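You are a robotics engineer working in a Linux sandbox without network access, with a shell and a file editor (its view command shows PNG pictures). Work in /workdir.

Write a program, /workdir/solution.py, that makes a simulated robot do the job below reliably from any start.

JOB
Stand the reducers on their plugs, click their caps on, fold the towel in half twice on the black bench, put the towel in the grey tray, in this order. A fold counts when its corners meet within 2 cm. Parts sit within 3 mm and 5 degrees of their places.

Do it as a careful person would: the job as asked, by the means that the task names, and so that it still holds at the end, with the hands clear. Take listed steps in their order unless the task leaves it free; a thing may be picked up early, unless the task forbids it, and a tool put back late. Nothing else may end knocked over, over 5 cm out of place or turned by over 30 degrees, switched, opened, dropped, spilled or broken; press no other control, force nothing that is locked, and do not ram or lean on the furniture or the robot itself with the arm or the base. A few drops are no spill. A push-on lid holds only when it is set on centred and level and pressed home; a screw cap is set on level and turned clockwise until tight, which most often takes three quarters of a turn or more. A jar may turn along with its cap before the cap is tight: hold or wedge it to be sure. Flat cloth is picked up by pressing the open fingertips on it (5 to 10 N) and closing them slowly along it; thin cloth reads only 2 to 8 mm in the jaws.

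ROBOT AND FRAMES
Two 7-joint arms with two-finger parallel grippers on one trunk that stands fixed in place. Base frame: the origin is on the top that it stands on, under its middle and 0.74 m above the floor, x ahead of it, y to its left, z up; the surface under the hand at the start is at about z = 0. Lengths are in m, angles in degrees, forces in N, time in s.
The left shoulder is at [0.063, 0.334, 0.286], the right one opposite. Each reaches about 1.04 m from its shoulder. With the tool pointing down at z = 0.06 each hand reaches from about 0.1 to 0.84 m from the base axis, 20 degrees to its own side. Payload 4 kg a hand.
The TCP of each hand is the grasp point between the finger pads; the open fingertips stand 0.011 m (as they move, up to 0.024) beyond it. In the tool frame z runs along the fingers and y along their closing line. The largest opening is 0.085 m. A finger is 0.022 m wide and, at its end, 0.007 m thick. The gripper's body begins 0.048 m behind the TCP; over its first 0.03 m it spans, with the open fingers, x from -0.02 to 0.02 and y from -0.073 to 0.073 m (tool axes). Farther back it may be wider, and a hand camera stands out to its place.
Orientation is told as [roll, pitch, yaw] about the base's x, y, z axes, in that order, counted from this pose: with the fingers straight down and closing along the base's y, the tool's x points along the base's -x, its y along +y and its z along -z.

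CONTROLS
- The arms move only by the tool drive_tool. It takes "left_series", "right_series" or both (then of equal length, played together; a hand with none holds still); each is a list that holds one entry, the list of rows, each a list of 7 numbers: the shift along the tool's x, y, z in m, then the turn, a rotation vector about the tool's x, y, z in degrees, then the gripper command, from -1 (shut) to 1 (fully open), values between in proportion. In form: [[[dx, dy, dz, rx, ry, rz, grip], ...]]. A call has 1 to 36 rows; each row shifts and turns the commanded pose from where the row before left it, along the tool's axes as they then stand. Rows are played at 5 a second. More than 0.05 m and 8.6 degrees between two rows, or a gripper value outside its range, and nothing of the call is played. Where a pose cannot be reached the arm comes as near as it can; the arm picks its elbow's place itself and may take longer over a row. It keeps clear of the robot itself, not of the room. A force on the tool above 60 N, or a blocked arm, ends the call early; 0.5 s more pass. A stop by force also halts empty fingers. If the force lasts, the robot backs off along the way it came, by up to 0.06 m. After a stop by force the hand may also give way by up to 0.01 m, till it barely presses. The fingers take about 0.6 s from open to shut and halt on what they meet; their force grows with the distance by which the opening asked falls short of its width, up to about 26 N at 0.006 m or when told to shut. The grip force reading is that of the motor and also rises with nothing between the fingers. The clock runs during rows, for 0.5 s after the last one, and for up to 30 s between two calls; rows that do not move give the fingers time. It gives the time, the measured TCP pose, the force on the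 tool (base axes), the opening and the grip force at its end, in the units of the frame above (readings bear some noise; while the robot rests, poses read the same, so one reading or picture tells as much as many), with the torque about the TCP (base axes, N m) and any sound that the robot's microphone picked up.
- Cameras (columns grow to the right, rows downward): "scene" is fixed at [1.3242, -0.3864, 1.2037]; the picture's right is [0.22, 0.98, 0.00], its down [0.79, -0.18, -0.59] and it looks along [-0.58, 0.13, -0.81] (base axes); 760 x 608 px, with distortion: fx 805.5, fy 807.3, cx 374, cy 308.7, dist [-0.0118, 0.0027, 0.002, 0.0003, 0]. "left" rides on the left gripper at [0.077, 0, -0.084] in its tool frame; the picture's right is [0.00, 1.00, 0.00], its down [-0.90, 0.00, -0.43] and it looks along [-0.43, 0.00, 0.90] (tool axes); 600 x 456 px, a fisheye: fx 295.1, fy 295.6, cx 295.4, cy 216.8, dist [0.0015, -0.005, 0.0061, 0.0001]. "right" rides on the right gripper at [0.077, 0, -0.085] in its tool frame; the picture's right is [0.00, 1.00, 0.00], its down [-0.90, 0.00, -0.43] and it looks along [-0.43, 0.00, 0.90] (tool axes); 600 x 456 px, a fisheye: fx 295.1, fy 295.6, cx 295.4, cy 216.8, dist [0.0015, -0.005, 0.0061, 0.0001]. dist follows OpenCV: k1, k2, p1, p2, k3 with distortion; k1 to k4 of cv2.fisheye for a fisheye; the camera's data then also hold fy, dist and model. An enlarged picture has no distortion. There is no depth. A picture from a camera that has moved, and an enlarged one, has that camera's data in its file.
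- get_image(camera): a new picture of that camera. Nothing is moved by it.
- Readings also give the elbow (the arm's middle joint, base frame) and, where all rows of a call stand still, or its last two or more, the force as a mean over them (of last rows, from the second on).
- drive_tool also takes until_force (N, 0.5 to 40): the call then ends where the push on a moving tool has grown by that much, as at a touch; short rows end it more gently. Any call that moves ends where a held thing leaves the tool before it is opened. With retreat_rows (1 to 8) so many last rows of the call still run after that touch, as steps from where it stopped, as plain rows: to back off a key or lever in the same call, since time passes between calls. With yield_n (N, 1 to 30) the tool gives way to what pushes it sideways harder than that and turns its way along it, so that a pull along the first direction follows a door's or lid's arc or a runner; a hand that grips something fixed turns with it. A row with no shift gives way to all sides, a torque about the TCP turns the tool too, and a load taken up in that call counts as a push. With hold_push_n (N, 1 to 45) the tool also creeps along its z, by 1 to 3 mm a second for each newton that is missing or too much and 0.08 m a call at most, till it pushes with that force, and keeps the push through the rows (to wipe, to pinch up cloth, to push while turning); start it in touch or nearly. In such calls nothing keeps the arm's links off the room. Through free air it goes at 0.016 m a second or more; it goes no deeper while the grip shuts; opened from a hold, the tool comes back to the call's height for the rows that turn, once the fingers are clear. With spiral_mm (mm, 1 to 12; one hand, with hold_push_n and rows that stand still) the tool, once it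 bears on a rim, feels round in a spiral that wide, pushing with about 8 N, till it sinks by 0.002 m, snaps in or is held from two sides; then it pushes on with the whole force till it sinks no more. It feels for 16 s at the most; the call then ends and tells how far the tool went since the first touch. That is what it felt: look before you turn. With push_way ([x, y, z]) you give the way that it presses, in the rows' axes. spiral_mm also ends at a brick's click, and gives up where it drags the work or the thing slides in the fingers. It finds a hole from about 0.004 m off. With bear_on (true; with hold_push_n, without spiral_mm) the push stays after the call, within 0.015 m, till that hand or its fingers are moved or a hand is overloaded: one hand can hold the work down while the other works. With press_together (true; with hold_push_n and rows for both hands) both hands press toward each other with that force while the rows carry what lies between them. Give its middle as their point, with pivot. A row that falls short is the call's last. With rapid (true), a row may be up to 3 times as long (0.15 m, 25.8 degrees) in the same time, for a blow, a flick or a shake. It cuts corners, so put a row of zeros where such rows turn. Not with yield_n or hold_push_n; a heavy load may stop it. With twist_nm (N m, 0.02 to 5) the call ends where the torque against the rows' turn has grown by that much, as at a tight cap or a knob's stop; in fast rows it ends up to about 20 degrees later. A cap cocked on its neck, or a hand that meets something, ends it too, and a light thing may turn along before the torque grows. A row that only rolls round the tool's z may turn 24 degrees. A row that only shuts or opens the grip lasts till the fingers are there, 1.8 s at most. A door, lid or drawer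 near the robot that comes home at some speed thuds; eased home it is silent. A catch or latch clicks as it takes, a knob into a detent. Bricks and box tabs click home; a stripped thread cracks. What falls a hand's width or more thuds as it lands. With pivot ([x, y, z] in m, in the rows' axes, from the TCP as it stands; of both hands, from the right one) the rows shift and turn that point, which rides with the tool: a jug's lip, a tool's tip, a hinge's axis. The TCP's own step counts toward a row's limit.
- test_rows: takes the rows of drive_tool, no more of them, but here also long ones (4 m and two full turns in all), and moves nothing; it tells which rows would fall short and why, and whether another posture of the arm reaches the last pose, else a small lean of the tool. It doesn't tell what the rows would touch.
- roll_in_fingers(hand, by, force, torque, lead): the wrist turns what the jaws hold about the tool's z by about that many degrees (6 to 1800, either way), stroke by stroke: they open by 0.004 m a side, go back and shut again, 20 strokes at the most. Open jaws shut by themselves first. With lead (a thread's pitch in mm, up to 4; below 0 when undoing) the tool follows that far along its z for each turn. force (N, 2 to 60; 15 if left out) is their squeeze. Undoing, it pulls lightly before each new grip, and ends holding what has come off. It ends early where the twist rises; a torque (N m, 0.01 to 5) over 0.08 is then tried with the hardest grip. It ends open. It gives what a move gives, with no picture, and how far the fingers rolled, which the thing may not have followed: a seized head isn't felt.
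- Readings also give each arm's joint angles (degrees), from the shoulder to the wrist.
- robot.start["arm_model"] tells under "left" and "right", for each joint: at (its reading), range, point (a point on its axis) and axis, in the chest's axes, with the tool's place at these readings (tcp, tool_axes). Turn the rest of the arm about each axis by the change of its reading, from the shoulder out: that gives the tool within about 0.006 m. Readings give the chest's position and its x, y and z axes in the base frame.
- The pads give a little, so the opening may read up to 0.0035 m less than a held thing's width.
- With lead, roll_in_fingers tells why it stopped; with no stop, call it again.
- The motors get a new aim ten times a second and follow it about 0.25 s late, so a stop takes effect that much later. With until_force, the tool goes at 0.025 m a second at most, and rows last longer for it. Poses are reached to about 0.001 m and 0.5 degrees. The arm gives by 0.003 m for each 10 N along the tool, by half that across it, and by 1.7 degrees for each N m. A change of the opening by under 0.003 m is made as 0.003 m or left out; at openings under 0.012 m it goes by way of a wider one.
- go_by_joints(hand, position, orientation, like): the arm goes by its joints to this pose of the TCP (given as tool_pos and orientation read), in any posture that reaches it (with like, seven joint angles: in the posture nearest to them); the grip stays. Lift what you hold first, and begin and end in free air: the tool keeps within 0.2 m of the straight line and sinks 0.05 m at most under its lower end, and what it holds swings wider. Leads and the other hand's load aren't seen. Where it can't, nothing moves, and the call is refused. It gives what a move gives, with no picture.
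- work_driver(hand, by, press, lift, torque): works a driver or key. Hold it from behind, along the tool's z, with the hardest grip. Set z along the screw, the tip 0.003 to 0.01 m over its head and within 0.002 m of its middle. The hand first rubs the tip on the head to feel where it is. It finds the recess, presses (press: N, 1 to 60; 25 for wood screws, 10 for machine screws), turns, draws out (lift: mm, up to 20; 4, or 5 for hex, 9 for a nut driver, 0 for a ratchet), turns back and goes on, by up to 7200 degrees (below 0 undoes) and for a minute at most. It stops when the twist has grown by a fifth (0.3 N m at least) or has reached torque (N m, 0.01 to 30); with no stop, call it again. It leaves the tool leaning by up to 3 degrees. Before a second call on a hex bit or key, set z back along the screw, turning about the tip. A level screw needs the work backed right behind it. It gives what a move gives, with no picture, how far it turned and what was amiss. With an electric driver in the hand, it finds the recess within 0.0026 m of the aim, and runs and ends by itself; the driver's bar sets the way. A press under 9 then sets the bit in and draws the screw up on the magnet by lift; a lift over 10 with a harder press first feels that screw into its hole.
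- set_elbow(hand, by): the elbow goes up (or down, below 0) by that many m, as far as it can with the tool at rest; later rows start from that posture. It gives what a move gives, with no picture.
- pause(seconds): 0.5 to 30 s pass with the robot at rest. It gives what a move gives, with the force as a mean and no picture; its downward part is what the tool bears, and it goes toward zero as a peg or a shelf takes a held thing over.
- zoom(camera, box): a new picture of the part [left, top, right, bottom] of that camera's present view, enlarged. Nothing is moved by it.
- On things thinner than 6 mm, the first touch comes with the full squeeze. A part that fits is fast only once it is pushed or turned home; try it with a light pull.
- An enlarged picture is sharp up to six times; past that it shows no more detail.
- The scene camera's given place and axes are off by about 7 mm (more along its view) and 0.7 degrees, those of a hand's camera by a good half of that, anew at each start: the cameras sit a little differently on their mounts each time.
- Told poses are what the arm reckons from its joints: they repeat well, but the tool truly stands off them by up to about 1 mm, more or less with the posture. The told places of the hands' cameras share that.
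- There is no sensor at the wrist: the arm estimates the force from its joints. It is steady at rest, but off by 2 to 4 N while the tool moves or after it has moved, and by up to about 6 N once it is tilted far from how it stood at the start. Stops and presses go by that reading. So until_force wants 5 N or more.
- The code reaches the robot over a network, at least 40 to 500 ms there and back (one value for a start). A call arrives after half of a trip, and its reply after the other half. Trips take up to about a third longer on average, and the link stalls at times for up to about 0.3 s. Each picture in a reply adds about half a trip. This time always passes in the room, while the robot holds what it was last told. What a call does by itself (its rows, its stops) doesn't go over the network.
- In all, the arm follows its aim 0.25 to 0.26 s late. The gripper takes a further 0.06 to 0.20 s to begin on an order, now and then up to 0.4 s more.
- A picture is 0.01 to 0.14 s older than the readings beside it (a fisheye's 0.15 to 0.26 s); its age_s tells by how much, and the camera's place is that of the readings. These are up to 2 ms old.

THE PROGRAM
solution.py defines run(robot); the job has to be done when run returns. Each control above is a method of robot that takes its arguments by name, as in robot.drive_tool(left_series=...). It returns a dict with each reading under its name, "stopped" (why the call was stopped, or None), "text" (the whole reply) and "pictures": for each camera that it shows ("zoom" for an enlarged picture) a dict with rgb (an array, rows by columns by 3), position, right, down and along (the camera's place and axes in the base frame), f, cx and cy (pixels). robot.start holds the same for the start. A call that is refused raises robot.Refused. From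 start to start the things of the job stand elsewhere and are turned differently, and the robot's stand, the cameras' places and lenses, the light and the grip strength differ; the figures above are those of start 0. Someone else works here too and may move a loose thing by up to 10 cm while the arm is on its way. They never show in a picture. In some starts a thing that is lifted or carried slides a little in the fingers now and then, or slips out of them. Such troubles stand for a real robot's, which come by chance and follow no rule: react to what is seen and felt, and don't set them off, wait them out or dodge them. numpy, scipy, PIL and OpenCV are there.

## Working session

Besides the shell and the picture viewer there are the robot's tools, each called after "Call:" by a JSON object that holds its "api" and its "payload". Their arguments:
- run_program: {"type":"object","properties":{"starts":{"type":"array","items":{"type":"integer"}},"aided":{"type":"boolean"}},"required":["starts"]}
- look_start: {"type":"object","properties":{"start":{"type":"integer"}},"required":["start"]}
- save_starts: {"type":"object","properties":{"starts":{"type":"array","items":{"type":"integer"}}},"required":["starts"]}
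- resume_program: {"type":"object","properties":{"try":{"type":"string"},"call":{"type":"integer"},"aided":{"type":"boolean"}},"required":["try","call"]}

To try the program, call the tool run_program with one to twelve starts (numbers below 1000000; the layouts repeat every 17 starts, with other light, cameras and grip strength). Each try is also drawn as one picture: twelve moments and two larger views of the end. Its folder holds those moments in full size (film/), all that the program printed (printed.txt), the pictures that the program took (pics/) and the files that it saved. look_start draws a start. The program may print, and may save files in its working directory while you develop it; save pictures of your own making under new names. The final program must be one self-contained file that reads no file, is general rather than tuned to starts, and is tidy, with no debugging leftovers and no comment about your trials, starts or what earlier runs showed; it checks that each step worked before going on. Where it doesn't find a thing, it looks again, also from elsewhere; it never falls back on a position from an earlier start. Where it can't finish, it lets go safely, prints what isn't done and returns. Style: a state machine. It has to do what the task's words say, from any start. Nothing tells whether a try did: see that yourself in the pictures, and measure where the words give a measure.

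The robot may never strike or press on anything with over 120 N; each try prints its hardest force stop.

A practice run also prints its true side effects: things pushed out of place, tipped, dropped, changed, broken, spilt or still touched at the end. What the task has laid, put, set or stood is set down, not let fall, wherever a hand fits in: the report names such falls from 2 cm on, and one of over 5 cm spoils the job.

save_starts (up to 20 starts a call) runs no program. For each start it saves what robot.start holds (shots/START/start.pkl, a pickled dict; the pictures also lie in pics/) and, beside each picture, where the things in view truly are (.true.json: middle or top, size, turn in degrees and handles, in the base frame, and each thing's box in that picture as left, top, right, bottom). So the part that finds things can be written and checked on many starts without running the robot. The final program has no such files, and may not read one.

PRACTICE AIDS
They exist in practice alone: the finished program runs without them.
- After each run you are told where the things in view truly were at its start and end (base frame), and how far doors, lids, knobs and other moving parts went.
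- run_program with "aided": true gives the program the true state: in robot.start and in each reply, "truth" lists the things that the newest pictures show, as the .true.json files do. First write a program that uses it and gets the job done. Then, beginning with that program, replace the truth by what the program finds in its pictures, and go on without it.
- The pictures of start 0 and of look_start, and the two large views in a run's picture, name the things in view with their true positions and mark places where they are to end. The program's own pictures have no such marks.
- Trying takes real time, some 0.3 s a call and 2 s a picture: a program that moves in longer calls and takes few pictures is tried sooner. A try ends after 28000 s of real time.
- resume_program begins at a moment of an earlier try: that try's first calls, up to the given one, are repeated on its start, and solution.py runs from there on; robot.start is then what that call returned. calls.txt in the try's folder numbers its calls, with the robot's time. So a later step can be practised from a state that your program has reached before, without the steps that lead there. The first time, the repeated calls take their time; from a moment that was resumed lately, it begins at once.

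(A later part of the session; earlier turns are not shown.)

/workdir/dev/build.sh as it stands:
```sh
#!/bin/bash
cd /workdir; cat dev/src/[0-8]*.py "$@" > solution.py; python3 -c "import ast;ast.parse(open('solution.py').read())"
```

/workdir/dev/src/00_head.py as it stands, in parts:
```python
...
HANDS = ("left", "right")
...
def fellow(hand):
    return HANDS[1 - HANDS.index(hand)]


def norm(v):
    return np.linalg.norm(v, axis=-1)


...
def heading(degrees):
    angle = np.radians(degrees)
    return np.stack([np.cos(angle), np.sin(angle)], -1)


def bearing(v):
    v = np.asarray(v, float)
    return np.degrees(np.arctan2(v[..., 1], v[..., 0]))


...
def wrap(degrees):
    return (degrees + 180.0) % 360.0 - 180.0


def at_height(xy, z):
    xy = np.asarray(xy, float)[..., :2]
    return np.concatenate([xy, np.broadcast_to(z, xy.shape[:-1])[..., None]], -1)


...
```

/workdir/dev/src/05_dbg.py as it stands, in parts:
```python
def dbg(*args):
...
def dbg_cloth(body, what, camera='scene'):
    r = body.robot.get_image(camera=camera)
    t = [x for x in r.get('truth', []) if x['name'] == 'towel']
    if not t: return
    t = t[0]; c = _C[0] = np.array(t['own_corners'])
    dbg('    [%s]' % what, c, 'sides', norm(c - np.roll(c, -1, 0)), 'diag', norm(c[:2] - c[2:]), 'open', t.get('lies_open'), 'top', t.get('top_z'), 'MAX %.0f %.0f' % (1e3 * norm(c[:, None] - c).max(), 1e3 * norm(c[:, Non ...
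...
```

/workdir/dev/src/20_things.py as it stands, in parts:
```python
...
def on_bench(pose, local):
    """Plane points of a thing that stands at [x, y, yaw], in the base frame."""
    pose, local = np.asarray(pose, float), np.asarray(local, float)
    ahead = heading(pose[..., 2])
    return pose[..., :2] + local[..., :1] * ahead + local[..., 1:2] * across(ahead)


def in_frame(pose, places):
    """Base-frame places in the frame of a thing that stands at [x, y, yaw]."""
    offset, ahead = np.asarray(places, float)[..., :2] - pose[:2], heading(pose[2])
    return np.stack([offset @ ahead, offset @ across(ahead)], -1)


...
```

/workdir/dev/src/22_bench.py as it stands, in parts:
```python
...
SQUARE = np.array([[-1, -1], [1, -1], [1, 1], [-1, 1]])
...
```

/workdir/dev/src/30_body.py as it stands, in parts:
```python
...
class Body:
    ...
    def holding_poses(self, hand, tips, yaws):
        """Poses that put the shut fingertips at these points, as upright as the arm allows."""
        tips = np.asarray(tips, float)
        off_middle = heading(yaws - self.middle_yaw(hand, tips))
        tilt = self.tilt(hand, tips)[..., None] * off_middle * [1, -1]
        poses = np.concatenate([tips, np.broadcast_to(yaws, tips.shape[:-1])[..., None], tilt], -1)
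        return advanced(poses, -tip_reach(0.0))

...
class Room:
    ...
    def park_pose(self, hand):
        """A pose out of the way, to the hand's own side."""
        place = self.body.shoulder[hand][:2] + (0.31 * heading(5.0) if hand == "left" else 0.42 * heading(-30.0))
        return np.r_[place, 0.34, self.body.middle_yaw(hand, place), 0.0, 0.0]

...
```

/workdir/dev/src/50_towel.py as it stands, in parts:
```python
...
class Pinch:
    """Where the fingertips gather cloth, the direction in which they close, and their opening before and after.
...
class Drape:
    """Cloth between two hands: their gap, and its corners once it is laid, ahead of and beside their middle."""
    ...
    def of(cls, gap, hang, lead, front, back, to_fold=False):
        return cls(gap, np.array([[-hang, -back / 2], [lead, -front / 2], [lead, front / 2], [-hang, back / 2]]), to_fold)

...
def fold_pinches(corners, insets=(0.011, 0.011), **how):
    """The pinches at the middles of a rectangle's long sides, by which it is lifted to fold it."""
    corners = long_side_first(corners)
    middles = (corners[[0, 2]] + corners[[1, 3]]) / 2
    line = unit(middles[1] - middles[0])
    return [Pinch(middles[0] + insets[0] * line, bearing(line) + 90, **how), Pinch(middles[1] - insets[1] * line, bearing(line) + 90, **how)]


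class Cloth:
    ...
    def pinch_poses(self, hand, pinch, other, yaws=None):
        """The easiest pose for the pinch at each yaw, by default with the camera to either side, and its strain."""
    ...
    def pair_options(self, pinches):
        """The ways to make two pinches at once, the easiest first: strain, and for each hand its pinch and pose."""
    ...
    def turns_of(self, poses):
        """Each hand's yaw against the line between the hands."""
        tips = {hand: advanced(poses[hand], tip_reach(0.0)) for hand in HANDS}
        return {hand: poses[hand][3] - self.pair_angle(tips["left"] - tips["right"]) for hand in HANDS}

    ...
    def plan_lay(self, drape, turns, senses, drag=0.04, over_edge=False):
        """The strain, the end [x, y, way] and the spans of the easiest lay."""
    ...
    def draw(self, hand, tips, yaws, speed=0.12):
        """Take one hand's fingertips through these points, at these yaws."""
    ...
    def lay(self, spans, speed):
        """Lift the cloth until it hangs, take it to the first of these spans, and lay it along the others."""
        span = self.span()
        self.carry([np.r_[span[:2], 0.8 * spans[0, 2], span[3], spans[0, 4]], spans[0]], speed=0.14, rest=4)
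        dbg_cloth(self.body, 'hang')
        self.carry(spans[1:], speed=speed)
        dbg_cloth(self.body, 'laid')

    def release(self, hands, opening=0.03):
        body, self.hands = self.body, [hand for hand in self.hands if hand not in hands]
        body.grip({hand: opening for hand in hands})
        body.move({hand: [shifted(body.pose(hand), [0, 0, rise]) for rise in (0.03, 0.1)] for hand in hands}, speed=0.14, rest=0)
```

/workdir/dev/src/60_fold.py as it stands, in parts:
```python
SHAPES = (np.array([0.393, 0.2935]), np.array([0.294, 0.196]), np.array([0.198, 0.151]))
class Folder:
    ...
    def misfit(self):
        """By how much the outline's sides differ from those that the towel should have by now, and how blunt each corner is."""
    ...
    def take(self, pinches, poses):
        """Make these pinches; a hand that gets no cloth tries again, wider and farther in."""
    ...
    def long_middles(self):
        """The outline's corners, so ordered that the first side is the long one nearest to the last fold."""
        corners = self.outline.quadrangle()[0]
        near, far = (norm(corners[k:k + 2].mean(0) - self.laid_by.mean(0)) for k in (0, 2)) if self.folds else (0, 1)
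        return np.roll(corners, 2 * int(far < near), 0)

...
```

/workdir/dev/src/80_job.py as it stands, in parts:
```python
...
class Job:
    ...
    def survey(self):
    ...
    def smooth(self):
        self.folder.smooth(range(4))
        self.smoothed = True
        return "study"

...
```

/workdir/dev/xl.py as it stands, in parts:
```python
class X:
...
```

```bash
cd /workdir; cat dev/src/10_view.py
```

```text
# ---------------------------------------------------------------- pictures

class View:
    """A picture, its camera and the colour measures that the finders work on."""

    def __init__(self, picture, camera, tool=None):
        self.camera = camera
        self.tool = tool
        self.rgb = picture["rgb"]
        self.told_place = np.array(picture["position"], float)
        u, _, vt = np.linalg.svd(np.array([picture[k] for k in ("right", "down", "along")], float))
        self.told_axes = u @ vt
        self.focal = np.array([picture["f"], picture.get("fy", picture["f"])])
        self.centre = np.array([picture["cx"], picture["cy"]])
        self.fisheye = picture.get("model") == "fisheye"
        self.dist = np.array(picture.get("dist", np.zeros(5)), float)
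        self.mount(np.zeros(6))
        self.clear = self._clear_part()
        self._measure_colours()

    def mount(self, error):
        """Correct the told camera by a shift and a turn in its own axes."""
        self.place = self.told_place + error[:3] @ self.told_axes
        self.axes = cv2.Rodrigues(np.array(error[3:], float))[0].T @ self.told_axes
        return self

    def _bent(self, q):
        """Where the lens puts the camera-frame directions q, in focal lengths."""
        k = self.dist
        if self.fisheye:
            radius = np.hypot(q[..., 0], q[..., 1]) + 1e-12
            angle = np.arctan2(radius, q[..., 2])
            bend = np.polyval([k[3], k[2], k[1], k[0], 1], np.minimum(angle, 1.4) ** 2)
            return q[..., :2] * (angle * bend / radius)[..., None]
        depth = np.maximum(q[..., 2], 1e-3)
        x, y = q[..., 0] / depth, q[..., 1] / depth
        r2 = np.minimum(x * x + y * y, 3.0)
        bend = np.polyval([k[4], k[1], k[0], 1], r2)
        return np.stack([x * bend + 2 * k[2] * x * y + k[3] * (r2 + 2 * x * x),
                         y * bend + k[2] * (r2 + 2 * y * y) + 2 * k[3] * x * y], -1)

    def project(self, points):
        return self._bent((np.asarray(points, float) - self.place) @ self.axes.T) * self.focal + self.centre

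    def rays(self, pixels):
        wanted = (np.asarray(pixels, float) - self.centre) / self.focal
        guess = wanted
        for _ in range(4):
            if self.fisheye:
                angle = norm(guess)
                q = at_height(unit(guess) * np.sin(angle)[..., None], np.cos(angle))
            else:
                q = at_height(guess, 1.0)
            guess = guess + wanted - self._bent(q)
        return unit(q) @ self.axes

    def on_level(self, pixels, z):
        """Where the rays of these pixels meet the level z."""
        rays = self.rays(pixels)
        return (self.place + rays * ((z - self.place[2]) / np.minimum(rays[..., 2], -0.02))[..., None])[..., :2]

    def read(self, image, pixels, outside=0.0):
        """The image's values at these pixels."""
        pixels = np.asarray(pixels, float)
        flat = pixels.reshape(-1, 2).T[::-1]
        return ndimage.map_coordinates(image, flat, output=np.float32, order=1, cval=outside).reshape(pixels.shape[:-1])

    def shows(self, points):
        return self.read(self.clear, self.project(points)) > 0.99

    def pixel_size(self, point):
        return norm(point - self.place) / self.focal[0]

    def _clear_part(self):
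        """Ones where the picture shows the room, zeros at its border and on the camera's own hand."""
        clear = np.zeros(self.rgb.shape[:2], np.uint8)
        clear[3:-3, 3:-3] = 1
        if self.fisheye:
            rows, columns = np.indices(clear.shape)
            clear[np.hypot(columns - self.centre[0], rows - self.centre[1]) > 1.03 * self.focal[0]] = 0
        if self.tool is not None:
            place, axes, width = self.tool
            gap, tip = width / 2, tip_reach(width)
            pad = [(gap - 0.002, tip + 0.003), (gap + 0.010, tip + 0.003), (gap + 0.016, tip - 0.04), (gap - 0.002, tip - 0.04)]
            link = [(gap - 0.001, tip - 0.042), (gap + 0.03, tip - 0.036), (gap / 2 + 0.055, -0.08), (gap / 2, -0.075)]
            palm = [(0.0, -0.06), (0.03, -0.06), (0.06, -0.12), (0.0, -0.12)]
            for sign, (outline, half) in itertools.product((-1, 1), ((pad, 0.014), (link, 0.02), (palm, 0.022))):
                corners = np.array([(x, sign * y, z) for y, z in outline for x in (-half, half)])
                hull = cv2.convexHull(self.project(place + corners @ axes.T).round().astype(np.int32))
                cv2.fillConvexPoly(clear, hull, 0)
        return clear

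    def _measure_colours(self):
        """Brightness and four colour measures, free of the picture's colour cast."""
        rgb = cv2.GaussianBlur(self.rgb.astype(np.float32), (0, 0), 0.6) + 6
        some = rgb[::4, ::4][self.clear[::4, ::4] > 0]
        some = some[(some.min(1) > 35) & (some.max(1) < 250)]
        shares = some / some.mean(1, keepdims=True)
        grey = np.ones(3)
        for spread in (0.2, 0.1, 0.05):
            near = shares[norm(shares - grey) < spread]
            grey = np.median(near, 0) if len(near) > 50 else grey
        r, g, b = np.moveaxis(rgb / grey.astype(np.float32), -1, 0)
        self.bright = (r + g + b) / 3
        level = self.bright + 15
        self.colours = {"red": (r - g - np.maximum(g - b, 0)) / level,
                        "yellow": (np.minimum(r, g) - b - np.abs(r - g) / 2) / level,
                        "green": (g - np.maximum(r, b - 0.3 * np.maximum(b - r, 0))) / level,
                        "blue": (b - np.maximum(r, 2 * g - b)) / level,
                        "pale": (r - b) / level,
                        "bright": np.log(level)}


class Plan:
    """A grid on the bench, on which pictures are laid out as seen from above."""

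    def __init__(self, low, high, step):
        self.low, self.step = np.array(low, float), step
        self.places = grid(np.arange(low[0], high[0], step), np.arange(low[1], high[1], step))

    @classmethod
    def around(cls, middle, half, step):
        return cls(np.array(middle[:2]) - half, np.array(middle[:2]) + half, step)

    def lay(self, view, z, *images):
        pixels = view.project(at_height(self.places, z)).astype(np.float32)
        return [cv2.remap(np.asarray(image, np.float32), pixels, None, cv2.INTER_LINEAR) for image in images]

    def place(self, cells):
        return self.low + np.asarray(cells, float) * self.step

    def cell(self, places):
        return (np.asarray(places, float)[..., :2] - self.low) / self.step

    def read(self, image, places, outside=0.0):
        cells = self.cell(places)
        values = ndimage.map_coordinates(image, cells.reshape(-1, 2).T, output=np.float32, order=1, cval=outside)
        return values.reshape(cells.shape[:-1])

    def peaks(self, score, least, apart):
        size = 2 * int(apart / self.step) + 1
        tops = (score >= cv2.dilate(score, np.ones((size, size), np.uint8))) & (score > least)
        return sorted(((float(score[tuple(c)]), self.place(c)) for c in np.argwhere(tops)), key=lambda peak: -peak[0])

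    def ring_match(self, image, valid, radius, sign, soft):
        """For every cell, the share of a circle round it along which the image has an edge.

        The sign is 1 for a rise outward, -1 for a fall and 0 for either; soft is the
        slope per cell that counts as half an edge.
        """
        slopes = [cv2.Sobel(image, cv2.CV_32F, dx, dy, scale=0.125) for dx, dy in ((0, 1), (1, 0))]
        size = np.hypot(*slopes)
        gx, gy = (slope * (valid > 0.99) / (size + soft) for slope in slopes)
        reach = int(radius / self.step) + 3
        offsets = grid(*[np.arange(-reach, reach + 1.0)] * 2)
        weight = np.exp(-0.5 * ((norm(offsets) - radius / self.step) / 0.7) ** 2)
        nx, ny = np.moveaxis(unit(offsets), -1, 0)
        if sign:
            terms = ((gx, sign * nx), (gy, sign * ny))
        else:
            scale = 1 / np.maximum(np.hypot(gx, gy), 1e-6)
            terms = (((gx * gx - gy * gy) * scale, nx * nx - ny * ny), (2 * gx * gy * scale, 2 * nx * ny))
        return sum(cv2.filter2D(part.astype(np.float32), -1, kernel * weight / weight.sum()) for part, kernel in terms)


@dataclass
class Edges:
    """Points of a model's outline, and the edges that a picture shows beside them."""
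    view: View
    points: np.ndarray
    normals: np.ndarray
    pixels: np.ndarray
    sought: int

    def misses(self, points):
        """Pixels by which the model's points miss their edges when they stand at these places."""
        return np.sum((self.view.project(points) - self.pixels) * self.normals, -1)


def find_edges(view, measure, sign, points, places, normals, reach):
    """Seek an edge of a colour measure within reach pixels of each model point, along its normal."""
    steps = np.arange(-reach - 1.5, reach + 1.6, 0.5)
    start = view.project(places)
    line = start[:, None] + normals[:, None] * steps[:, None]
    visible = view.read(view.clear, line).min(1) > 0.99
    slope = ndimage.gaussian_filter1d(view.read(view.colours[measure], line), 1.3, axis=1, order=1)
    slope = slope * sign if sign else np.abs(slope)
    best = 2 + (slope * np.exp(-0.5 * (steps / (1.2 * reach)) ** 2))[:, 2:-2].argmax(1)
    before, top, after = (slope[np.arange(len(best)), best + k] for k in (-1, 0, 1))
    offset = steps[best] + np.clip(0.25 * (before - after) / np.minimum(before - 2 * top + after, -1e-9), -0.5, 0.5)
    good = visible & (top > 0.012) & (np.abs(offset) < reach)
    return Edges(view, points[good], normals[good], (start + normals * offset[:, None])[good], int(visible.sum()))


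def round_outline(view, circles, foot, axes):
    """Points and normals of the outline of a round body, given by (radius, height) circles."""
    points = np.concatenate([at_height(radius * ring(96), height) for radius, height in circles])
    normals = ring(40)
    return points[np.argmax(view.project(foot + points @ axes.T) @ normals.T, 0)], normals


def fit_edges(edges, placed, guess, spread):
    """The parameters that lay the outlines on their edges, and the share of the outlines that then fits.

    placed(parameters, points) tells where model points stand; spread is how far each
    parameter is expected to lie from the guess.
    """
    guess, spread = np.asarray(guess, float), np.asarray(spread, float)

    def misses(parameters):
        return np.concatenate([e.misses(placed(parameters, e.points)) for e in edges])

    steps = least_squares(lambda s: np.r_[misses(guess + s * spread), 0.5 * s], np.zeros(len(guess)),
                          loss="soft_l1", f_scale=0.4, max_nfev=20).x
    found = guess + steps * spread
    return found, np.sum(np.abs(misses(found)) < 1.2) / max(sum(e.sought for e in edges), 30)
```

```bash
cd /workdir; for f in e22 e23 e24 e25 e26; do echo "### $f"; cat dev/$f.py; done; grep -n "fold" -A14 runs/059_start0/dbg.txt | tail -42 | cut -c1-330
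```

```text
### e22

def run(robot):
    body = dev_body(robot)
    P = {h: body.pose(h) for h in HANDS}
    leg, mid, a0, gap = pair(P)
    ang = 100; H = 0.132
    for name, way, g, t, t1, speed in [('reverse', 10, 0.002, 0, 0, 0.1), ('fwd35', 190, 0.002, -35, -15, 0.1), ('fwd60', 190, 0.002, -60, -20, 0.1), ('fast', 190, 0.002, 0, 0, 0.24), ('fwd50 rev', 10, 0.002, -50, -20, 0.1)]:
        w = heading(way); end = np.array([0.47, -0.14]) + 0.06 * w
        def show(n): dbg(n, frame(corners(body), way, end)[[0, 3, 2, 1]].T.round())
        def go(legs, **k):
            paths = {h: [] for h in HANDS}
            for s, z, tilt in legs:
                for h, sg in (('left', 1), ('right', -1)):
                    p = np.r_[end - w * s + sg * heading(ang) * (gap + g) / 2, z, P[h][3], 0, abs(tilt)]
                    if (tool_axes(p)[:2, 2] @ w) * tilt > 0: p[5] *= -1
                    p[:3] -= tool_axes(p)[:, 2] * 0.024
                    paths[h].append(p)
            body.move(paths, **k)
        go([(0.17, H + 0.03, t)], speed=0.12, rest=2); show(name + ' hang'); say(body, ''); body.robot.get_image(camera='left')
        go([(0.13, H - 0.02, t), (0.04, 0.04, t), (0, 0.010, t1)], speed=speed)
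        show('   laid'); body.robot.get_image(camera='left')
        go([(0.12, H + 0.02, 0)], speed=0.15, rest=0)
### e23

def run(robot):
    body = dev_body(robot)
    k = np.array([[0.234, -0.208], [0.515, -0.307], [0.580, -0.120], [0.303, -0.019]])
    side = unit(k[2] - k[1]); a = bearing(side); way = a + 90; w = heading(way); d = 0.028
    W = {'left': (k[2] + d * w - 0.008 * side, near_yaw(body, 'left', k[2], a + 180)), 'right': (k[1] + d * w + 0.012 * side, near_yaw(body, 'right', k[1], a))}
    P = pinch6(body, W, way, over=0.2); pics(body)
    leg, mid, a0, gap = pair(P)
    def show(n): dbg(n, frame(corners(body), way + 180, mid)[[0, 3, 2, 1]].T.round())
    show('pinched')
    D = (corners(body)[1, :2] - mid) @ w; fold = D - 0.146; dbg('D', D)
    def go(legs, **k): return duo2(body, P, [(mid + w * s, a0, z, gap, t, way) for s, z, t in legs], **k)
    go([(0.01, 0.02, 0), (fold, 0.092, 0)], speed=0.08); show('apex'); pics(body)
    go([(fold + 0.05, 0.075, 0), (fold + 0.088, 0.032, 0)], speed=0.08); show('end'); pics(body)
    body.grip({h: 0.075 for h in HANDS}, rest=1); show('open'); pics(body)
    body.move({h: raised(body.pose(h), 0.14) for h in HANDS}); show('free'); meet(corners(body)); pics(body)
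### e24

def run(robot):
    body = dev_body(robot)
    P = {h: body.pose(h) for h in HANDS}
    leg, mid, a0, gap = pair(P)
    way = 225; u = -0.40
    def show(n): dbg(n, frame(corners(body), way, (body.place('left') + body.place('right'))[:2] / 2)[[0, 3, 2, 1]].T.round())
    def go(legs, g=0.001, **k): return duo2(body, P, [(uv(u, v), 135, z, gap + g, 0, way) for v, z in legs], **k)
    for z in (0.012, 0.03):
        go([(0.48, 0.16)], speed=0.12, rest=0)
        go([(0.48, z)], speed=0.12, rest=2); show('hang'); say(body, ''); pics(body)
        go([(0.39, z)], speed=0.08, rest=0); show('mid'); pics(body)
        go([(0.26, z), (0.24, 0.01)], speed=0.08); show('laid'); pics(body)
    release(body, 0.03); show('free'); pics(body); meet(corners(body))
### e25

def run(robot):
    body = dev_body(robot)
    k = np.array([[0.234, -0.208], [0.515, -0.307], [0.580, -0.120], [0.303, -0.019]])
    m = [(k[0] + k[1]) / 2, (k[2] + k[3]) / 2]
    m.sort(key=lambda p: -p[1])
    side = unit(m[0] - m[1]); a = bearing(side)
    W = {'left': (m[0] - 0.017 * side, near_yaw(body, 'left', m[0], a + 180)), 'right': (m[1] + 0.012 * side, near_yaw(body, 'right', m[1], a))}
    P = pinch6(body, W, a + 90, over=0.2, opening=0.052, part=0.014, clear=0.002); pics(body)
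    leg, mid, a0, gap = pair(P)
    duo2(body, P, [(mid, a0, 0.15, gap, 0, 0)], speed=0.12, rest=0)
    way = 225; u = -0.38
    def show(n): dbg(n, frame(corners(body), way, (body.place('left') + body.place('right'))[:2] / 2)[[0, 3, 2, 1]].T.round())
    def go(legs, g=0.0, **k): return duo2(body, P, [(uv(u, v), 135, z, gap + g, 0, way) for v, z in legs], **k)
    go([(0.48, 0.15), (0.48, 0.012)], speed=0.15, rest=1); show('hang')
    go([(0.27, 0.012), (0.25, 0.008)], speed=0.08); show('laid'); pics(body)
    release(body, 0.04); show('free'); pics(body); meet(towel(body))
    park(body, 'left'); survey(body, uv(u, 0.3), 0.22)
### e26

def run(robot):
    body = dev_body(robot); h = 'right'
    a, b = np.array([0.350, -0.032]), np.array([0.493, -0.173])
    way = bearing(across(a - b)); 
    way = way if heading(way) @ heading(225) > 0 else way + 180
    way = way % 360
    g = (a + b) / 2 - 0.012 * heading(way)
    def show(n):
        c = corners(body); w = body.pose(h)[3] - yaw + way
        dbg(n, frame(c, w, body.place(h)[:2])[[0, 3, 2, 1]].T.round(), 'max %.1f' % (1e3 * norm(c[:, None] - c).max()), body.width(h) * 1e3); body.robot.get_image(camera=h)
    yaw = near_yaw(body, h, g, way + 90)
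    opening = 0.05
    P = np.r_[g, tip_reach(opening) + 0.005, yaw, 0, 0]
    body.move({h: [raised(P, 0.15), raised(P, 0.06)]}, openings={h: opening}); show('over')
    body.move({h: P}, speed=0.06)
    body.stay([h], 4, hold_push_n=5); say(body, 'pressed', [h]); show('pressed')
    body.grip({h: 0.018}, rows=5, hold_push_n=5, rest=0); say(body, 'part', [h]); show('part')
    body.move({h: shifted(body.pose(h), [0, 0, 0.005])}, rest=0)
    body.grip({h: 0.0}, rest=0); say(body, 'shut', [h]); show('shut')
    tray, tw = np.array([0.229, 0.1]), 139
    def at(xy, w, z): return np.r_[xy, z + 0.024, yaw + w - way, 0, 0]
    # the packet turns about its middle while that goes to its place before the tray
    m0 = g - 0.063 * heading(way); m1 = tray - 0.24 * heading(tw)
    path = [at(g, way, 0.015)] + [at(m0 + s * (m1 - m0) + 0.063 * heading(way + s * (tw - way)), way + s * (tw - way), 0.015) for s in (0.25, 0.5, 0.75, 1.0)]
    body.move({h: path}, speed=0.08); show('lined')
    body.move({h: [at(tray - 0.14 * heading(tw), tw, 0.05), at(tray - 0.05 * heading(tw), tw, 0.05)]}, speed=0.08); show('rim')
    body.move({h: [at(tray + 0.03 * heading(tw), tw, 0.035), at(tray + 0.075 * heading(tw), tw, 0.014)]}, speed=0.08); show('in')
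    body.grip({h: 0.04}, rest=1); body.lift(h, 0.12); show('free'); towel(body)
285-  lay 14.1 [0.461 -0.056 225.0] 0.169
286-  carried [0.605 0.089 0.151 135.1 0.167] miss [-0.125 0.409 0.299 0.030 -2.1] [2.7 2.4] None
287-    [hang] [[0.537 0.034 0.001] [0.581 0.131 -0.063] [0.692 0.042 0.026] [0.668 0.038 0.024]] sides [0.124 0.168 0.024 0.133] diag [0.157 0.154] open 0.140 top 0.169 MAX 168 155
288-  carried [0.461 -0.057 0.008 135.1 0.169] miss [0.521 -0.291 -0.100 0.101 -0.094] [2.7 2.4] None
289-    [laid] [[0.520 0.160 -0.031] [0.537 0.160 -0.023] [0.614 -0.030 0.013] [0.612 -0.036 0.009]] sides [0.019 0.208 0.007 0.220] diag [0.216 0.212] open 0.340 top 0.028 MAX 220 217
290-== study 797 (1275)
291-    [survey] [[0.522 0.156 -0.042] [0.538 0.156 -0.035] [0.615 -0.031 0.014] [0.612 -0.037 0.009]] sides [0.017 0.208 0.008 0.219] diag [0.216 0.211] open 0.360 top 0.030 MAX 219 213
292-  outline 11 area 0.353 hidden 0 [[[0.517 -0.140] 0.308] [[0.616 -0.031] 1.2] [[0.393 -0.010] 2.2] [[0.427 0.130] 2.4] [[0.548 0.141] 2.9] [[0.585 0.040] 23.9]]
--
387:== fold 1073 (1689)
388:  fold [6.7 9.7] -1.0 [0.324 0.008 0.024 133.1 0.000 0.000] [0.510 -0.192 0.024 133.1 0.000 0.000]
389-  unmoved? left 2.1 12.3 81
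390-  unmoved? right 0.109 11.3 71
391-  pressed l [0.322 0.006 0.024 132.9 0.200 0.000] [-0.800 2.6 7.3] r [0.509 -0.193 0.023 132.9 -0.200 -0.100] [-0.800 -0.500 6.9]
392-  pinched [left right] [2.4 2.4]
393-    [pinch] [[0.387 -0.322 0.007] [0.189 -0.108 0.007] [0.441 0.136 0.009] [0.641 -0.075 0.006]] sides [0.292 0.351 0.291 0.354] diag [0.461 0.453] open 0.920 top 0.030 MAX 461 461
394-    [pinch] [[0.387 -0.322 0.007] [0.189 -0.108 0.007] [0.441 0.136 0.009] [0.641 -0.075 0.006]] sides [0.292 0.351 0.291 0.354] diag [0.461 0.453] open 0.920 top 0.030 MAX 461 461
395-  lay 5.8 [0.450 -0.024 75.0] 0.275
396-  carried [0.388 -0.255 0.207 165.4 0.276] miss [-0.550 0.062 -1.4 0.322 1.2] [2.4 2.4] None
397-    [hang] [[0.530 -0.298 0.026] [0.254 -0.211 0.024] [0.250 -0.197 0.027] [0.527 -0.285 0.028]] sides [0.289 0.015 0.291 0.013] diag [0.298 0.283] open 0.070 top 0.221 MAX 298 298
398-  carried [0.448 -0.024 0.009 164.8 0.274] miss [-2.1 0.030 1.3 -0.213 -1.2] [2.4 2.4] None
399-    [laid] [[0.545 -0.236 0.011] [0.264 -0.162 0.008] [0.259 -0.143 0.001] [0.539 -0.228 0.007]] sides [0.291 0.021 0.293 0.011] diag [0.301 0.283] open 0.500 top 0.022 MAX 301 301
400-== study 1108 (1752)
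401-    [survey] [[0.545 -0.236 0.010] [0.264 -0.162 0.008] [0.259 -0.143 0.001] [0.539 -0.228 0.007]] sides [0.291 0.021 0.293 0.010] diag [0.301 0.283] open 0.520 top 0.016 MAX 301 301
402-  outline 18 area 0.516 hidden 0 [[[0.547 -0.239] 0.416] [[0.305 0.029] 0.839] [[0.600 -0.050] 0.841] [[0.263 -0.162] 1.4]]
--
404:== fold 1115 (1759)
405:  fold [26.4] 1.0 [0.450 -0.022 0.023 255.0 0.000 0.000] [0.407 -0.185 0.023 75.0 0.000 0.000]
406-  unmoved? left 1.2 4.1 97
407-  unmoved? right 0.929 16.9 84
408-  pressed l [0.451 -0.022 0.022 254.7 -0.100 -0.100] [-1.0 2.7 5.9] r [0.407 -0.185 0.023 75.3 -0.200 -0.000] [0.400 -0.100 5.7]
409-  pinched [left right] [3.9 3.3]
410-    [pinch] [[0.524 -0.232 0.010] [0.284 -0.166 0.009] [0.275 -0.154 0.001] [0.524 -0.226 0.006]] sides [0.249 0.017 0.259 0.007] diag [0.261 0.247] open 0.450 top 0.037 MAX 261 261
411-    [pinch] [[0.524 -0.232 0.010] [0.284 -0.166 0.009] [0.275 -0.154 0.001] [0.524 -0.226 0.006]] sides [0.249 0.017 0.259 0.007] diag [0.261 0.247] open 0.450 top 0.037 MAX 261 261
412-  lay 14.1 [0.461 -0.056 225.0] 0.169
413-  carried [0.605 0.088 0.150 135.2 0.170] miss [0.056 -0.429 -0.507 0.164 1.2] [3.9 3.3] None
414-    [hang] [[0.695 0.044 0.024] [0.668 0.021 0.028] [0.614 0.073 -0.041] [0.615 0.096 -0.042]] sides [0.036 0.102 0.023 0.116] diag [0.108 0.115] open 0.110 top 0.168 MAX 116 95
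415-  carried [0.461 -0.056 0.009 135.1 0.170] miss [0.085 0.304 1.1 0.089 1.1] [4.5 3.3] None
416-    [laid] [[0.618 -0.030 0.012] [0.609 -0.037 0.001] [0.584 0.094 -0.013] [0.587 0.093 -0.005]] sides [0.016 0.134 0.009 0.128] diag [0.131 0.132] open 0.290 top 0.032 MAX 134 133
417-== study 1154 (1863)
418-    [survey] [[0.618 -0.031 0.011] [0.609 -0.038 0.001] [0.584 0.094 -0.014] [0.588 0.093 -0.006]] sides [0.015 0.135 0.009 0.129] diag [0.132 0.133] open 0.300 top 0.035 MAX 135 134
419-  outline 19 area 0.311 hidden 0 [[[0.619 -0.031] 0.481] [[0.380 0.002] 0.767] [[0.462 0.119] 1.8] [[0.588 0.087] 2.1] [[0.536 -0.122] 3.9]]
```

```bash
cd /workdir; grep -n "def pinch6" -A32 dev/hx.py; for s in 2 5; do grep -n "== fold" -A12 runs/059_start$s/dbg.txt | grep -E "fold|pinch|hang|laid" | cut -c1-250 | tail -12; done; ls runs/059_start0/pics | tail -30 | tr '\n' ' '
```

```text
216:def pinch6(body, W, way, opening=0.044, force=6, over=0.12, rows=5, part=0.013, clear=0.003):
217-    c0 = corners(body)
218-    P = {h: np.r_[w[0], tip_reach(opening) + 0.001, w[1], 0, 0] for h, w in W.items()}
219-    body.move({h: [raised(body.pose(h), max(over, body.place(h)[2])), raised(P[h], over), raised(P[h], 0.04)] for h in P}, openings={h: opening for h in P}, rest=1)
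220-    body.move(P, speed=0.06, rest=1)
221-    body.stay(list(P), 4, hold_push_n=force); dbg('pressed', *zs(body))
222-    body.grip({h: part for h in P}, rows=rows, hold_push_n=force, rest=0); dbg('part', *zs(body), (frame(corners(body), way, 0) - frame(c0, way, 0))[:, :2])
223-    body.move({h: shifted(body.pose(h), [0, 0, 0.0035 + clear]) for h in P}, rest=0); dbg('risen', *zs(body))
224-    body.grip({h: 0.0 for h in P}, rest=0); dbg('shut', *zs(body), (frame(corners(body), way, 0) - frame(c0, way, 0))[:, :2])
225-    return {h: body.pose(h) for h in P}
403:== fold 1051 (1783)
404-  fold [24.6] 1.0 [0.296 -0.186 0.023 297.1 0.000 0.000] [0.372 -0.335 0.023 117.1 0.000 0.000]
405-TROUBLE fold the left hand doesn't get to its place None                                                             
411:== fold 1073 (1798)
412-  fold [19.4] 1.0 [0.296 -0.186 0.023 297.2 0.000 0.000] [0.375 -0.340 0.023 117.2 0.000 0.000]
413-TROUBLE fold the left hand doesn't get to its place None                                                             
419:== fold 1100 (1816)
420-  fold [19.4] 1.0 [0.296 -0.186 0.023 297.2 0.000 0.000] [0.375 -0.339 0.023 117.2 0.000 0.000]
421-TROUBLE fold the left hand doesn't get to its place None                                                             
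427:== fold 1128 (1835)
428-  fold [24.6] 1.0 [0.296 -0.186 0.023 297.1 0.000 0.000] [0.373 -0.335 0.023 117.1 0.000 0.000]
429-TROUBLE fold the left hand doesn't get to its place None                                                             
327-  pinched [left right] [2.5 2.8]
328-    [pinch] [[0.422 0.090 0.001] [0.547 -0.171 0.013] [0.227 -0.328 0.001] [0.104 -0.064 0.010]] sides [0.290 0.357 0.291 0.353] diag [0.461 0.456] open 0.930 top 0.030 MAX 461 461
329-    [pinch] [[0.422 0.090 0.001] [0.547 -0.171 0.013] [0.227 -0.328 0.001] [0.104 -0.064 0.010]] sides [0.290 0.357 0.291 0.353] diag [0.461 0.456] open 0.930 top 0.030 MAX 461 461
332-    [hang] [[0.256 0.034 0.028] [0.531 -0.034 0.018] [0.534 -0.064 0.016] [0.258 0.030 0.026]] sides [0.283 0.030 0.292 0.005] diag [0.295 0.281] open 0.070 top 0.219 MAX 295 295
334-    [laid] [[0.258 -0.023 0.001] [0.538 -0.061 0.017] [0.540 -0.093 0.001] [0.259 -0.027 0.001]] sides [0.283 0.036 0.289 0.004] diag [0.291 0.282] open 0.490 top 0.023 MAX 291 291
339:== fold 824 (1251)
340-  fold [28.6] 1.0 [0.401 -0.057 0.023 262.3 0.000 0.000] [0.378 -0.226 0.023 82.3 0.000 0.000]
344-  pinched [left right] [2.5 1.9]
345-    [pinch] [[0.278 -0.026 0.005] [0.521 -0.062 0.016] [0.531 -0.099 0.001] [0.268 -0.032 0.001]] sides [0.246 0.041 0.271 0.012] diag [0.263 0.255] open 0.460 top 0.035 MAX 271 271
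346-    [pinch] [[0.278 -0.026 0.005] [0.521 -0.062 0.016] [0.531 -0.099 0.001] [0.268 -0.032 0.001]] sides [0.246 0.041 0.271 0.012] diag [0.263 0.255] open 0.460 top 0.035 MAX 271 271
349-    [hang] [[0.559 0.022 0.020] [0.588 0.045 0.032] [0.636 -0.060 -0.063] [0.534 -0.100 0.001]] sides [0.039 0.150 0.127 0.126] diag [0.140 0.158] open 0.170 top 0.165 MAX 158 155
351-    [laid] [[0.566 0.023 0.009] [0.586 0.039 0.018] [0.640 -0.075 -0.073] [0.536 -0.097 0.001]] sides [0.027 0.156 0.130 0.124] diag [0.148 0.146] open 0.160 top 0.156 MAX 156 145
722_scene.json 722_scene.png 725_right.json 725_right.png 726_scene.json 726_scene.png 728_right.json 728_right.png 734_right.json 734_right.png 736_scene.json 736_scene.png 738_scene.json 738_scene.png 742_left.json 742_left.png 743_scene.json 743_scene.png 745_left.json 745_left.png 751_left.json 751_left.png 753_scene.json 753_scene.png 755_scene.json 755_scene.png 760_right.json 760_right.png 761_scene.json 761_scene.png 
```

```bash
cd /workdir; for r in 03[0-9] 04[0-2]; do for d in runs/${r}_*; do if grep -q "meet" $d/dbg.txt 2>/dev/null; then echo "## $d"; grep -E "shut|meet|free" $d/dbg.txt | cut -c1-200 | tail -5; fi; done; done
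```

```text
## runs/034_start1
shut [29.8 30.9] [-1.2 1.9] [3.5 3.5] [[-19.3 -0.551] [18.6 -1.3] [18.9 -3.6] [-19.0 0.391]]
free [[127.2 -99.4 4.0] [100.1 -107.2 2.0] [121.9 -98.3 2.0] [121.5 -84.2 12.0]]
   meet 0-3 [3.0 16.0 -8.0] 1-2 [-23.0 5.0 0.000] 0-1 [28.0 -3.0 2.0] 3-2 [2.0 -14.0 10.0] max 33.0
## runs/036_start1
shut [29.4 31.5] [-0.500 1.3] [3.2 3.2] [[-20.0 -2.4] [19.0 -0.391] [19.2 -2.6] [-19.6 -1.5]]
free [[124.7 -96.8 1.0] [96.6 -98.7 2.0] [121.3 -89.3 2.0] [133.1 -75.0 10.0]]
   meet 0-3 [-12.0 20.0 -9.0] 1-2 [-26.0 5.0 0.000] 0-1 [28.0 3.0 -1.0] 3-2 [14.0 -12.0 8.0] max 44.2
## runs/037_start1
shut [29.4 30.0] [0.400 0.800] [2.0 0.000] [[-25.0 -1.9] [14.7 -9.4] [10.3 -6.8] [0.576 -4.4]]
free [[154.0 -28.0 257.0 252.0] [103.0 89.0 98.0 108.0] [6.0 7.0 1.0 1.0]]
   meet 0-3 [-167.0 73.0 -1.0] 1-2 [8.0 8.0 0.000] 0-1 [91.0 -37.0 5.0] 3-2 [266.0 -102.0 6.0] max 284.9
## runs/039_start1
free [[124.0 216.0 219.0 127.0] [-104.0 62.0 63.0 -98.0] [1.0 6.0 2.0 1.0]]
   meet 0-3 [-182.0 52.0 -5.0] 1-2 [-179.0 49.0 -1.0] 0-1 [-6.0 2.0 0.000] 3-2 [-3.0 -1.0 4.0] max 191.9
## runs/040_start1
shut [28.3 29.6] [-1.3 1.7] [3.5 3.2] [[-20.2 -0.215] [19.9 -0.727] [20.5 -2.0] [-19.9 0.727]]
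free [[125.0 124.0 128.0 118.0] [-106.0 -92.0 -98.0 -92.0] [7.0 12.0 4.0 2.0]]
   meet 0-3 [-9.0 11.0 -5.0] 1-2 [-3.0 -11.0 -2.0] 0-1 [-4.0 15.0 5.0] 3-2 [2.0 -7.0 8.0] max 16.3
```

```bash
cd /workdir; cat > dev/x6.py <<'EOF'

def fold1(x):
    f, cloth = x.f, x.cloth
    corners = f.long_middles()
    pinches = fold_pinches(corners)
    length, width = SHAPES[0]; lead = 0.018
    drape = Drape.of(norm(pinches[0].place - pinches[1].place) + 0.002, length / 2 - lead, lead, width, width)
    plans = []
    for strain, shared, poses in cloth.pair_options(pinches)[:3]:
        if not plans or strain < min(plans)[0]:
            cost, end, spans = cloth.plan_lay(drape, cloth.turns_of(poses), [1], over_edge=True)
            plans.append((strain + cost, 1, shared, poses))
    cost, sense, shared, poses = min(plans, key=lambda plan: plan[0])
    dbg('  fold', [p[0] for p in plans], sense, poses['left'], poses['right'])
    f.take(shared, poses)
    f.lay(drape, [1], over_edge=True)
    cloth.release(HANDS, 0.03)
    f.folds = 1

def fold2(x, hand='right'):
    f, cloth, body, room = x.f, x.cloth, x.body, x.room
    corners = f.long_middles()
    pinch = Pinch(corners.mean(0), bearing(corners[1] - corners[0] + corners[2] - corners[3]), opening=0.052, gathered=0.014)
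    way = cloth.home[2] + 90
    end = on_bench(room.brink, [in_frame(room.brink, cloth.home)[0], 0.19])
    out = end - 0.23 * heading(way)
    plans = []
    for pose, strain in cloth.pinch_poses(hand, pinch, room.park_pose(fellow(hand))):
        for turn in (0, 180, -180):
            yaw = pose[3] + wrap(way - pinch.closing) + turn
            poses = body.holding_poses(hand, at_height([out, end], 0.012), np.array([yaw, yaw]))
            plans.append((strain + room.strain(hand, poses, 0.04).max() + abs(yaw - pose[3]) / 90, yaw, pose))
    cost, yaw, pose = min(plans, key=lambda p: p[0])
    f.take({hand: pinch}, {hand: pose})
    cloth.draw(hand, [at_height(pinch.place, 0.15)], [pose[3]], speed=0.1); dbg_cloth(body, 'lifted'); x.robot.get_image(camera='left')
    cloth.draw(hand, [at_height(out, 0.16), at_height(out, 0.012)], [yaw, yaw], speed=0.14); dbg_cloth(body, 'hang'); x.robot.get_image(camera=hand)
    cloth.draw(hand, [at_height(end - 0.02 * heading(way), 0.012), at_height(end, 0.008)], [yaw, yaw], speed=0.08); dbg_cloth(body, 'laid', hand)
    cloth.release([hand], 0.04)
    f.folds = 2
    f.expected = end + 0.13 * SQUARE - 0.05 * heading(way)

def run(robot):
    x = X(robot); f = x.f
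    f.survey(); f.misfit(); f.smooth(range(4)); f.survey(); f.misfit()
    fold1(x); f.survey(); f.misfit()
    dbg('T', x.body.reading['time'])
    fold2(x); f.survey(); f.misfit()
EOF
./dev/build.sh dev/h0.py dev/xl.py dev/x6.py
```

```text
(no output)
```

Call:
{"api": "resume_program", "payload": {"try": "054_start0", "call": 509, "aided": true}}

```text
start 0: the program ran to its end; ended at 974 s after 72 calls; force stops 0; side effects: none; picture: runs/061_start0/film.png
truly, at the start (base frame, m): large reducer middle [0.805, -0.401, 0.023], turned -83.0 degrees; large reducer middle [0.718, -0.228, 0.023], turned -55.0 degrees; large reducer middle [0.387, -0.254, 0.023], turned -158.0 degrees; small reducer middle [0.684, -0.306, 0.02], turned 96.0 degrees; small reducer middle [0.812, -0.285, 0.02], turned -21.0 degrees; small reducer middle [0.52, 0.029, 0.02], turned -91.0 degrees; red dust cap middle [0.512, -0.146, 0.006], turned -63.0 degrees; red dust cap middle [0.616, -0.102, 0.006], turned 61.0 degrees; red dust cap middle [0.555, -0.222, 0.006], turned 106.0 degrees; yellow dust cap middle [0.495, -0.305, 0.006], turned 42.0 degrees; yellow dust cap middle [0.421, 0.016, 0.006], turned 32.0 degrees; yellow dust cap middle [0.446, 0.079, 0.006], turned 170.0 degrees; towel middle [0.345, -0.087, 0.021], its own corners [[0.435, -0.16, 0.01], [0.35, -0.189, 0.001], [0.306, -0.098, 0.023], [0.37, 0.016, 0.001]], 27% lying open; black bench top [0.341, -0.225, 0.0], turned 135.0 degrees; towel tray top [0.153, 0.121, 0.004], turned 139.0 degrees; fittings leaflet middle [0.32, -0.529, 0.133], turned 127.0 degrees
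truly, at the end (base frame, m): large reducer middle [0.647, -0.485, 0.035], turned -92.0 degrees; large reducer middle [0.541, -0.379, 0.035], turned -62.0 degrees; large reducer middle [0.594, -0.432, 0.035], turned -153.0 degrees; small reducer middle [0.591, -0.328, 0.032], turned 94.0 degrees; small reducer middle [0.697, -0.435, 0.032], turned -20.0 degrees; small reducer middle [0.644, -0.382, 0.032], turned -94.0 degrees; red dust cap middle [0.594, -0.432, 0.054], turned -67.0 degrees; red dust cap middle [0.647, -0.485, 0.054], turned 61.0 degrees; red dust cap middle [0.541, -0.379, 0.054], turned 122.0 degrees; yellow dust cap middle [0.591, -0.328, 0.049], turned 90.0 degrees; yellow dust cap middle [0.697, -0.435, 0.049], turned 25.0 degrees; yellow dust cap middle [0.644, -0.382, 0.049], turned 135.0 degrees; towel middle [0.473, -0.024, 0.005], its own corners [[0.59, -0.026, 0.008], [0.579, -0.013, 0.001], [0.583, -0.005, 0.001], [0.589, -0.011, 0.001]], 27% lying open; black bench top [0.341, -0.225, 0.0], turned 135.0 degrees; towel tray top [0.153, 0.121, 0.004], turned 139.0 degrees
```

```bash
cd /workdir; cut -c1-260 runs/061_start0/dbg.txt | grep -v -E "stroke|outline|unmoved|pressed"; ls runs/061_start0/pics | grep png | tr '\n' ' '; cat dev/show.py dev/tile.py
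```

```text
layout 0
    [survey] [[0.432 0.144 0.001] [0.626 -0.064 0.007] [0.357 -0.320 0.021] [0.180 -0.133 0.023]] sides [0.284 0.372 0.257 0.375] diag [0.470 0.452] open 0.990 top 0.023 MAX 470 470
  shape 0 sides [0.247 5.6 3.6 2.2] skew -1.2 stray 3.0 blunt [13.6 13.3 9.3 22.2] [[0.359 -0.338] [0.641 -0.064] [0.431 0.150] [0.150 -0.129]]
    [smoothed] [[0.432 0.145 0.001] [0.634 -0.064 0.005] [0.356 -0.332 0.012] [0.163 -0.133 0.018]] sides [0.291 0.386 0.277 0.387] diag [0.483 0.476] open 1.0 top 0.018 MAX 483 483
    [survey] [[0.432 0.145 0.001] [0.634 -0.064 0.005] [0.356 -0.332 0.012] [0.163 -0.133 0.018]] sides [0.291 0.386 0.277 0.387] diag [0.483 0.476] open 1.0 top 0.018 MAX 483 483
  shape 0 sides [2.4 5.0 2.1 2.8] skew 1.2 stray 2.8 blunt [5.8 5.7 7.5 3.0] [[0.358 -0.340] [0.640 -0.063] [0.431 0.150] [0.151 -0.129]]
  fold [1.3] 1 [0.298 0.003 0.024 134.5 0.000 0.000] [0.491 -0.194 0.024 134.5 0.000 0.000]
  pinched [left right] [2.4 2.4]
    [pinch] [[0.420 0.133 0.001] [0.623 -0.075 0.005] [0.371 -0.320 0.012] [0.179 -0.120 0.020]] sides [0.291 0.352 0.277 0.350] diag [0.456 0.447] open 0.920 top 0.030 MAX 456 456
    [pinch] [[0.420 0.133 0.001] [0.623 -0.075 0.005] [0.371 -0.320 0.012] [0.179 -0.120 0.020]] sides [0.291 0.352 0.277 0.350] diag [0.456 0.447] open 0.920 top 0.030 MAX 456 456
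  lay 0.419 [0.397 -0.099 225.1] 0.277
  carried [0.595 0.099 0.208 134.8 0.277] miss [0.707 -0.542 -0.348 -0.266 0.040] [2.4 2.4] None
    [hang] [[0.493 0.203 0.026] [0.703 0.004 0.025] [0.685 -0.014 0.030] [0.489 0.185 0.030]] sides [0.289 0.026 0.279 0.019] diag [0.290 0.280] open 0.070 top 0.222 MAX 290 290
  carried [0.396 -0.099 0.008 135.6 0.277] miss [-0.488 0.123 -0.300 0.556 -0.303] [2.4 2.4] None
    [laid] [[0.417 0.131 0.010] [0.624 -0.070 0.007] [0.622 -0.075 0.001] [0.419 0.129 0.001]] sides [0.289 0.008 0.288 0.009] diag [0.291 0.286] open 0.490 top 0.021 MAX 291 291
    [survey] [[0.417 0.131 0.010] [0.624 -0.070 0.007] [0.622 -0.075 0.001] [0.419 0.129 0.001]] sides [0.289 0.008 0.288 0.009] diag [0.291 0.286] open 0.510 top 0.014 MAX 291 291
  shape 1 sides [3.1 -0.066 3.7 4.8] skew -1.4 stray 2.1 blunt [5.5 5.1 1.4 -1.1] [[0.630 -0.069] [0.417 0.137] [0.280 -0.003] [0.490 -0.213]]
T 936.5
  pinched [right] [3.9]
    [pinch] [[0.420 0.116 0.012] [0.604 -0.078 0.007] [0.604 -0.084 0.001] [0.420 0.116 0.001]] sides [0.267 0.008 0.272 0.011] diag [0.272 0.267] open 0.440 top 0.057 MAX 272 272
  drawn [0.455 -0.037 0.174 225.2 0.000 0.000] miss [1.2 -0.444 0.200] 3.9 None
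    [lifted] [[0.474 -0.001 0.009] [0.524 -0.018 0.014] [0.509 -0.024 0.001] [0.487 -0.013 0.004]] sides [0.053 0.021 0.025 0.018] diag [0.043 0.039] open 0.110 top 0.170 MAX 53 53
  drawn [0.604 0.090 0.036 135.4 0.100 0.000] miss [-1.1 0.783 -0.200] 3.9 None
    [hang] [[0.641 0.072 -0.130] [0.610 0.030 -0.125] [0.627 0.046 -0.143] [0.624 0.061 -0.136]] sides [0.052 0.029 0.017 0.021] diag [0.032 0.036] open 0.110 top 0.030 MAX 52 52
  drawn [0.443 -0.074 0.033 134.9 -0.200 0.100] miss [-0.151 0.375 1.2] 2.7 None
    [laid] [[0.590 -0.026 0.006] [0.576 -0.014 0.001] [0.580 -0.006 0.002] [0.588 -0.012 0.001]] sides [0.019 0.009 0.010 0.015] diag [0.023 0.012] open 0.240 top 0.057 MAX 23 22
    [survey] [[0.590 -0.026 0.008] [0.579 -0.013 0.001] [0.583 -0.005 0.001] [0.589 -0.011 0.001]] sides [0.018 0.009 0.008 0.017] diag [0.023 0.010] open 0.270 top 0.021 MAX 23 22
  shape 2 sides [7.6 -7.8 -8.1 14.2] skew -3.0 stray 2.7 blunt [14.0 2.7 -3.4 6.1] [[0.603 -0.011] [0.424 0.090] [0.355 -0.035] [0.509 -0.147]]
567_scene.png 568_scene.png 570_right.png 572_right.png 573_scene.png 590_scene.png 592_right.png 593_scene.png 596_left.png 597_right.png 605_left.png 606_right.png 608_scene.png 610_scene.png 615_right.png 616_scene.png 618_right.png 626_right.png 628_scene.png 629_left.png 631_scene.png 632_right.png 634_right.png 638_right.png 639_scene.png import sys,glob,cv2,numpy as np
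# show.py RUN COLS SCALE cams [box] [from]
R=sorted(glob.glob('/workdir/runs/%s*'%sys.argv[1]))[-1]
cols=int(sys.argv[2]); s=float(sys.argv[3]); cams=sys.argv[4].split(',')
box=tuple(map(int,sys.argv[5].split(','))) if len(sys.argv)>5 and sys.argv[5]!='-' else None
lo=int(sys.argv[6]) if len(sys.argv)>6 else 0; hi=int(sys.argv[7]) if len(sys.argv)>7 else 99999
ims=[]
for f in sorted(glob.glob(R+'/pics/*.png'),key=lambda f:int(f.split('/')[-1].split('_')[0])):
    n,c=f.split('/')[-1][:-4].split('_')
    if c in cams and lo<=int(n)<=hi:
        i=cv2.imread(f)
        if box: i=i[box[1]:box[3],box[0]:box[2]]
        i=cv2.resize(i,None,fx=s,fy=s,interpolation=cv2.INTER_CUBIC if s>1 else cv2.INTER_AREA); cv2.putText(i,n+c[0],(4,14),0,0.5,(0,255,255)); ims.append(i)
while len(ims)%cols: ims.append(0*ims[0])
cv2.imwrite('/workdir/view/t.png',np.vstack([np.hstack(ims[k:k+cols]) for k in range(0,len(ims),cols)]))
import sys
from PIL import Image, ImageDraw
def tile(files,out,cols=3,w=500):
    ims=[Image.open(f).convert('RGB') for f in files]
    ims=[i.resize((w,int(i.height*w/i.width)),Image.LANCZOS) for i in ims]
    h=max(i.height for i in ims); rows=(len(ims)+cols-1)//cols
    W=Image.new('RGB',(cols*w,rows*h))
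    for k,i in enumerate(ims):
        W.paste(i,((k%cols)*w,(k//cols)*h)); ImageDraw.Draw(W).text(((k%cols)*w+3,(k//cols)*h+2),files[k].split('/')[-1][:-4],fill=(255,255,0))
    W.save(out)
if __name__=='__main__':
    tile(sys.argv[3:],'/workdir/view/t.png',int(sys.argv[1]),int(sys.argv[2]))
```

```bash
cd /workdir; P=runs/061_start0/pics; python3 dev/tile.py 3 520 $P/615_right.png $P/626_right.png $P/629_left.png $P/632_right.png $P/634_right.png $P/638_right.png
```

```text
(no output)
```

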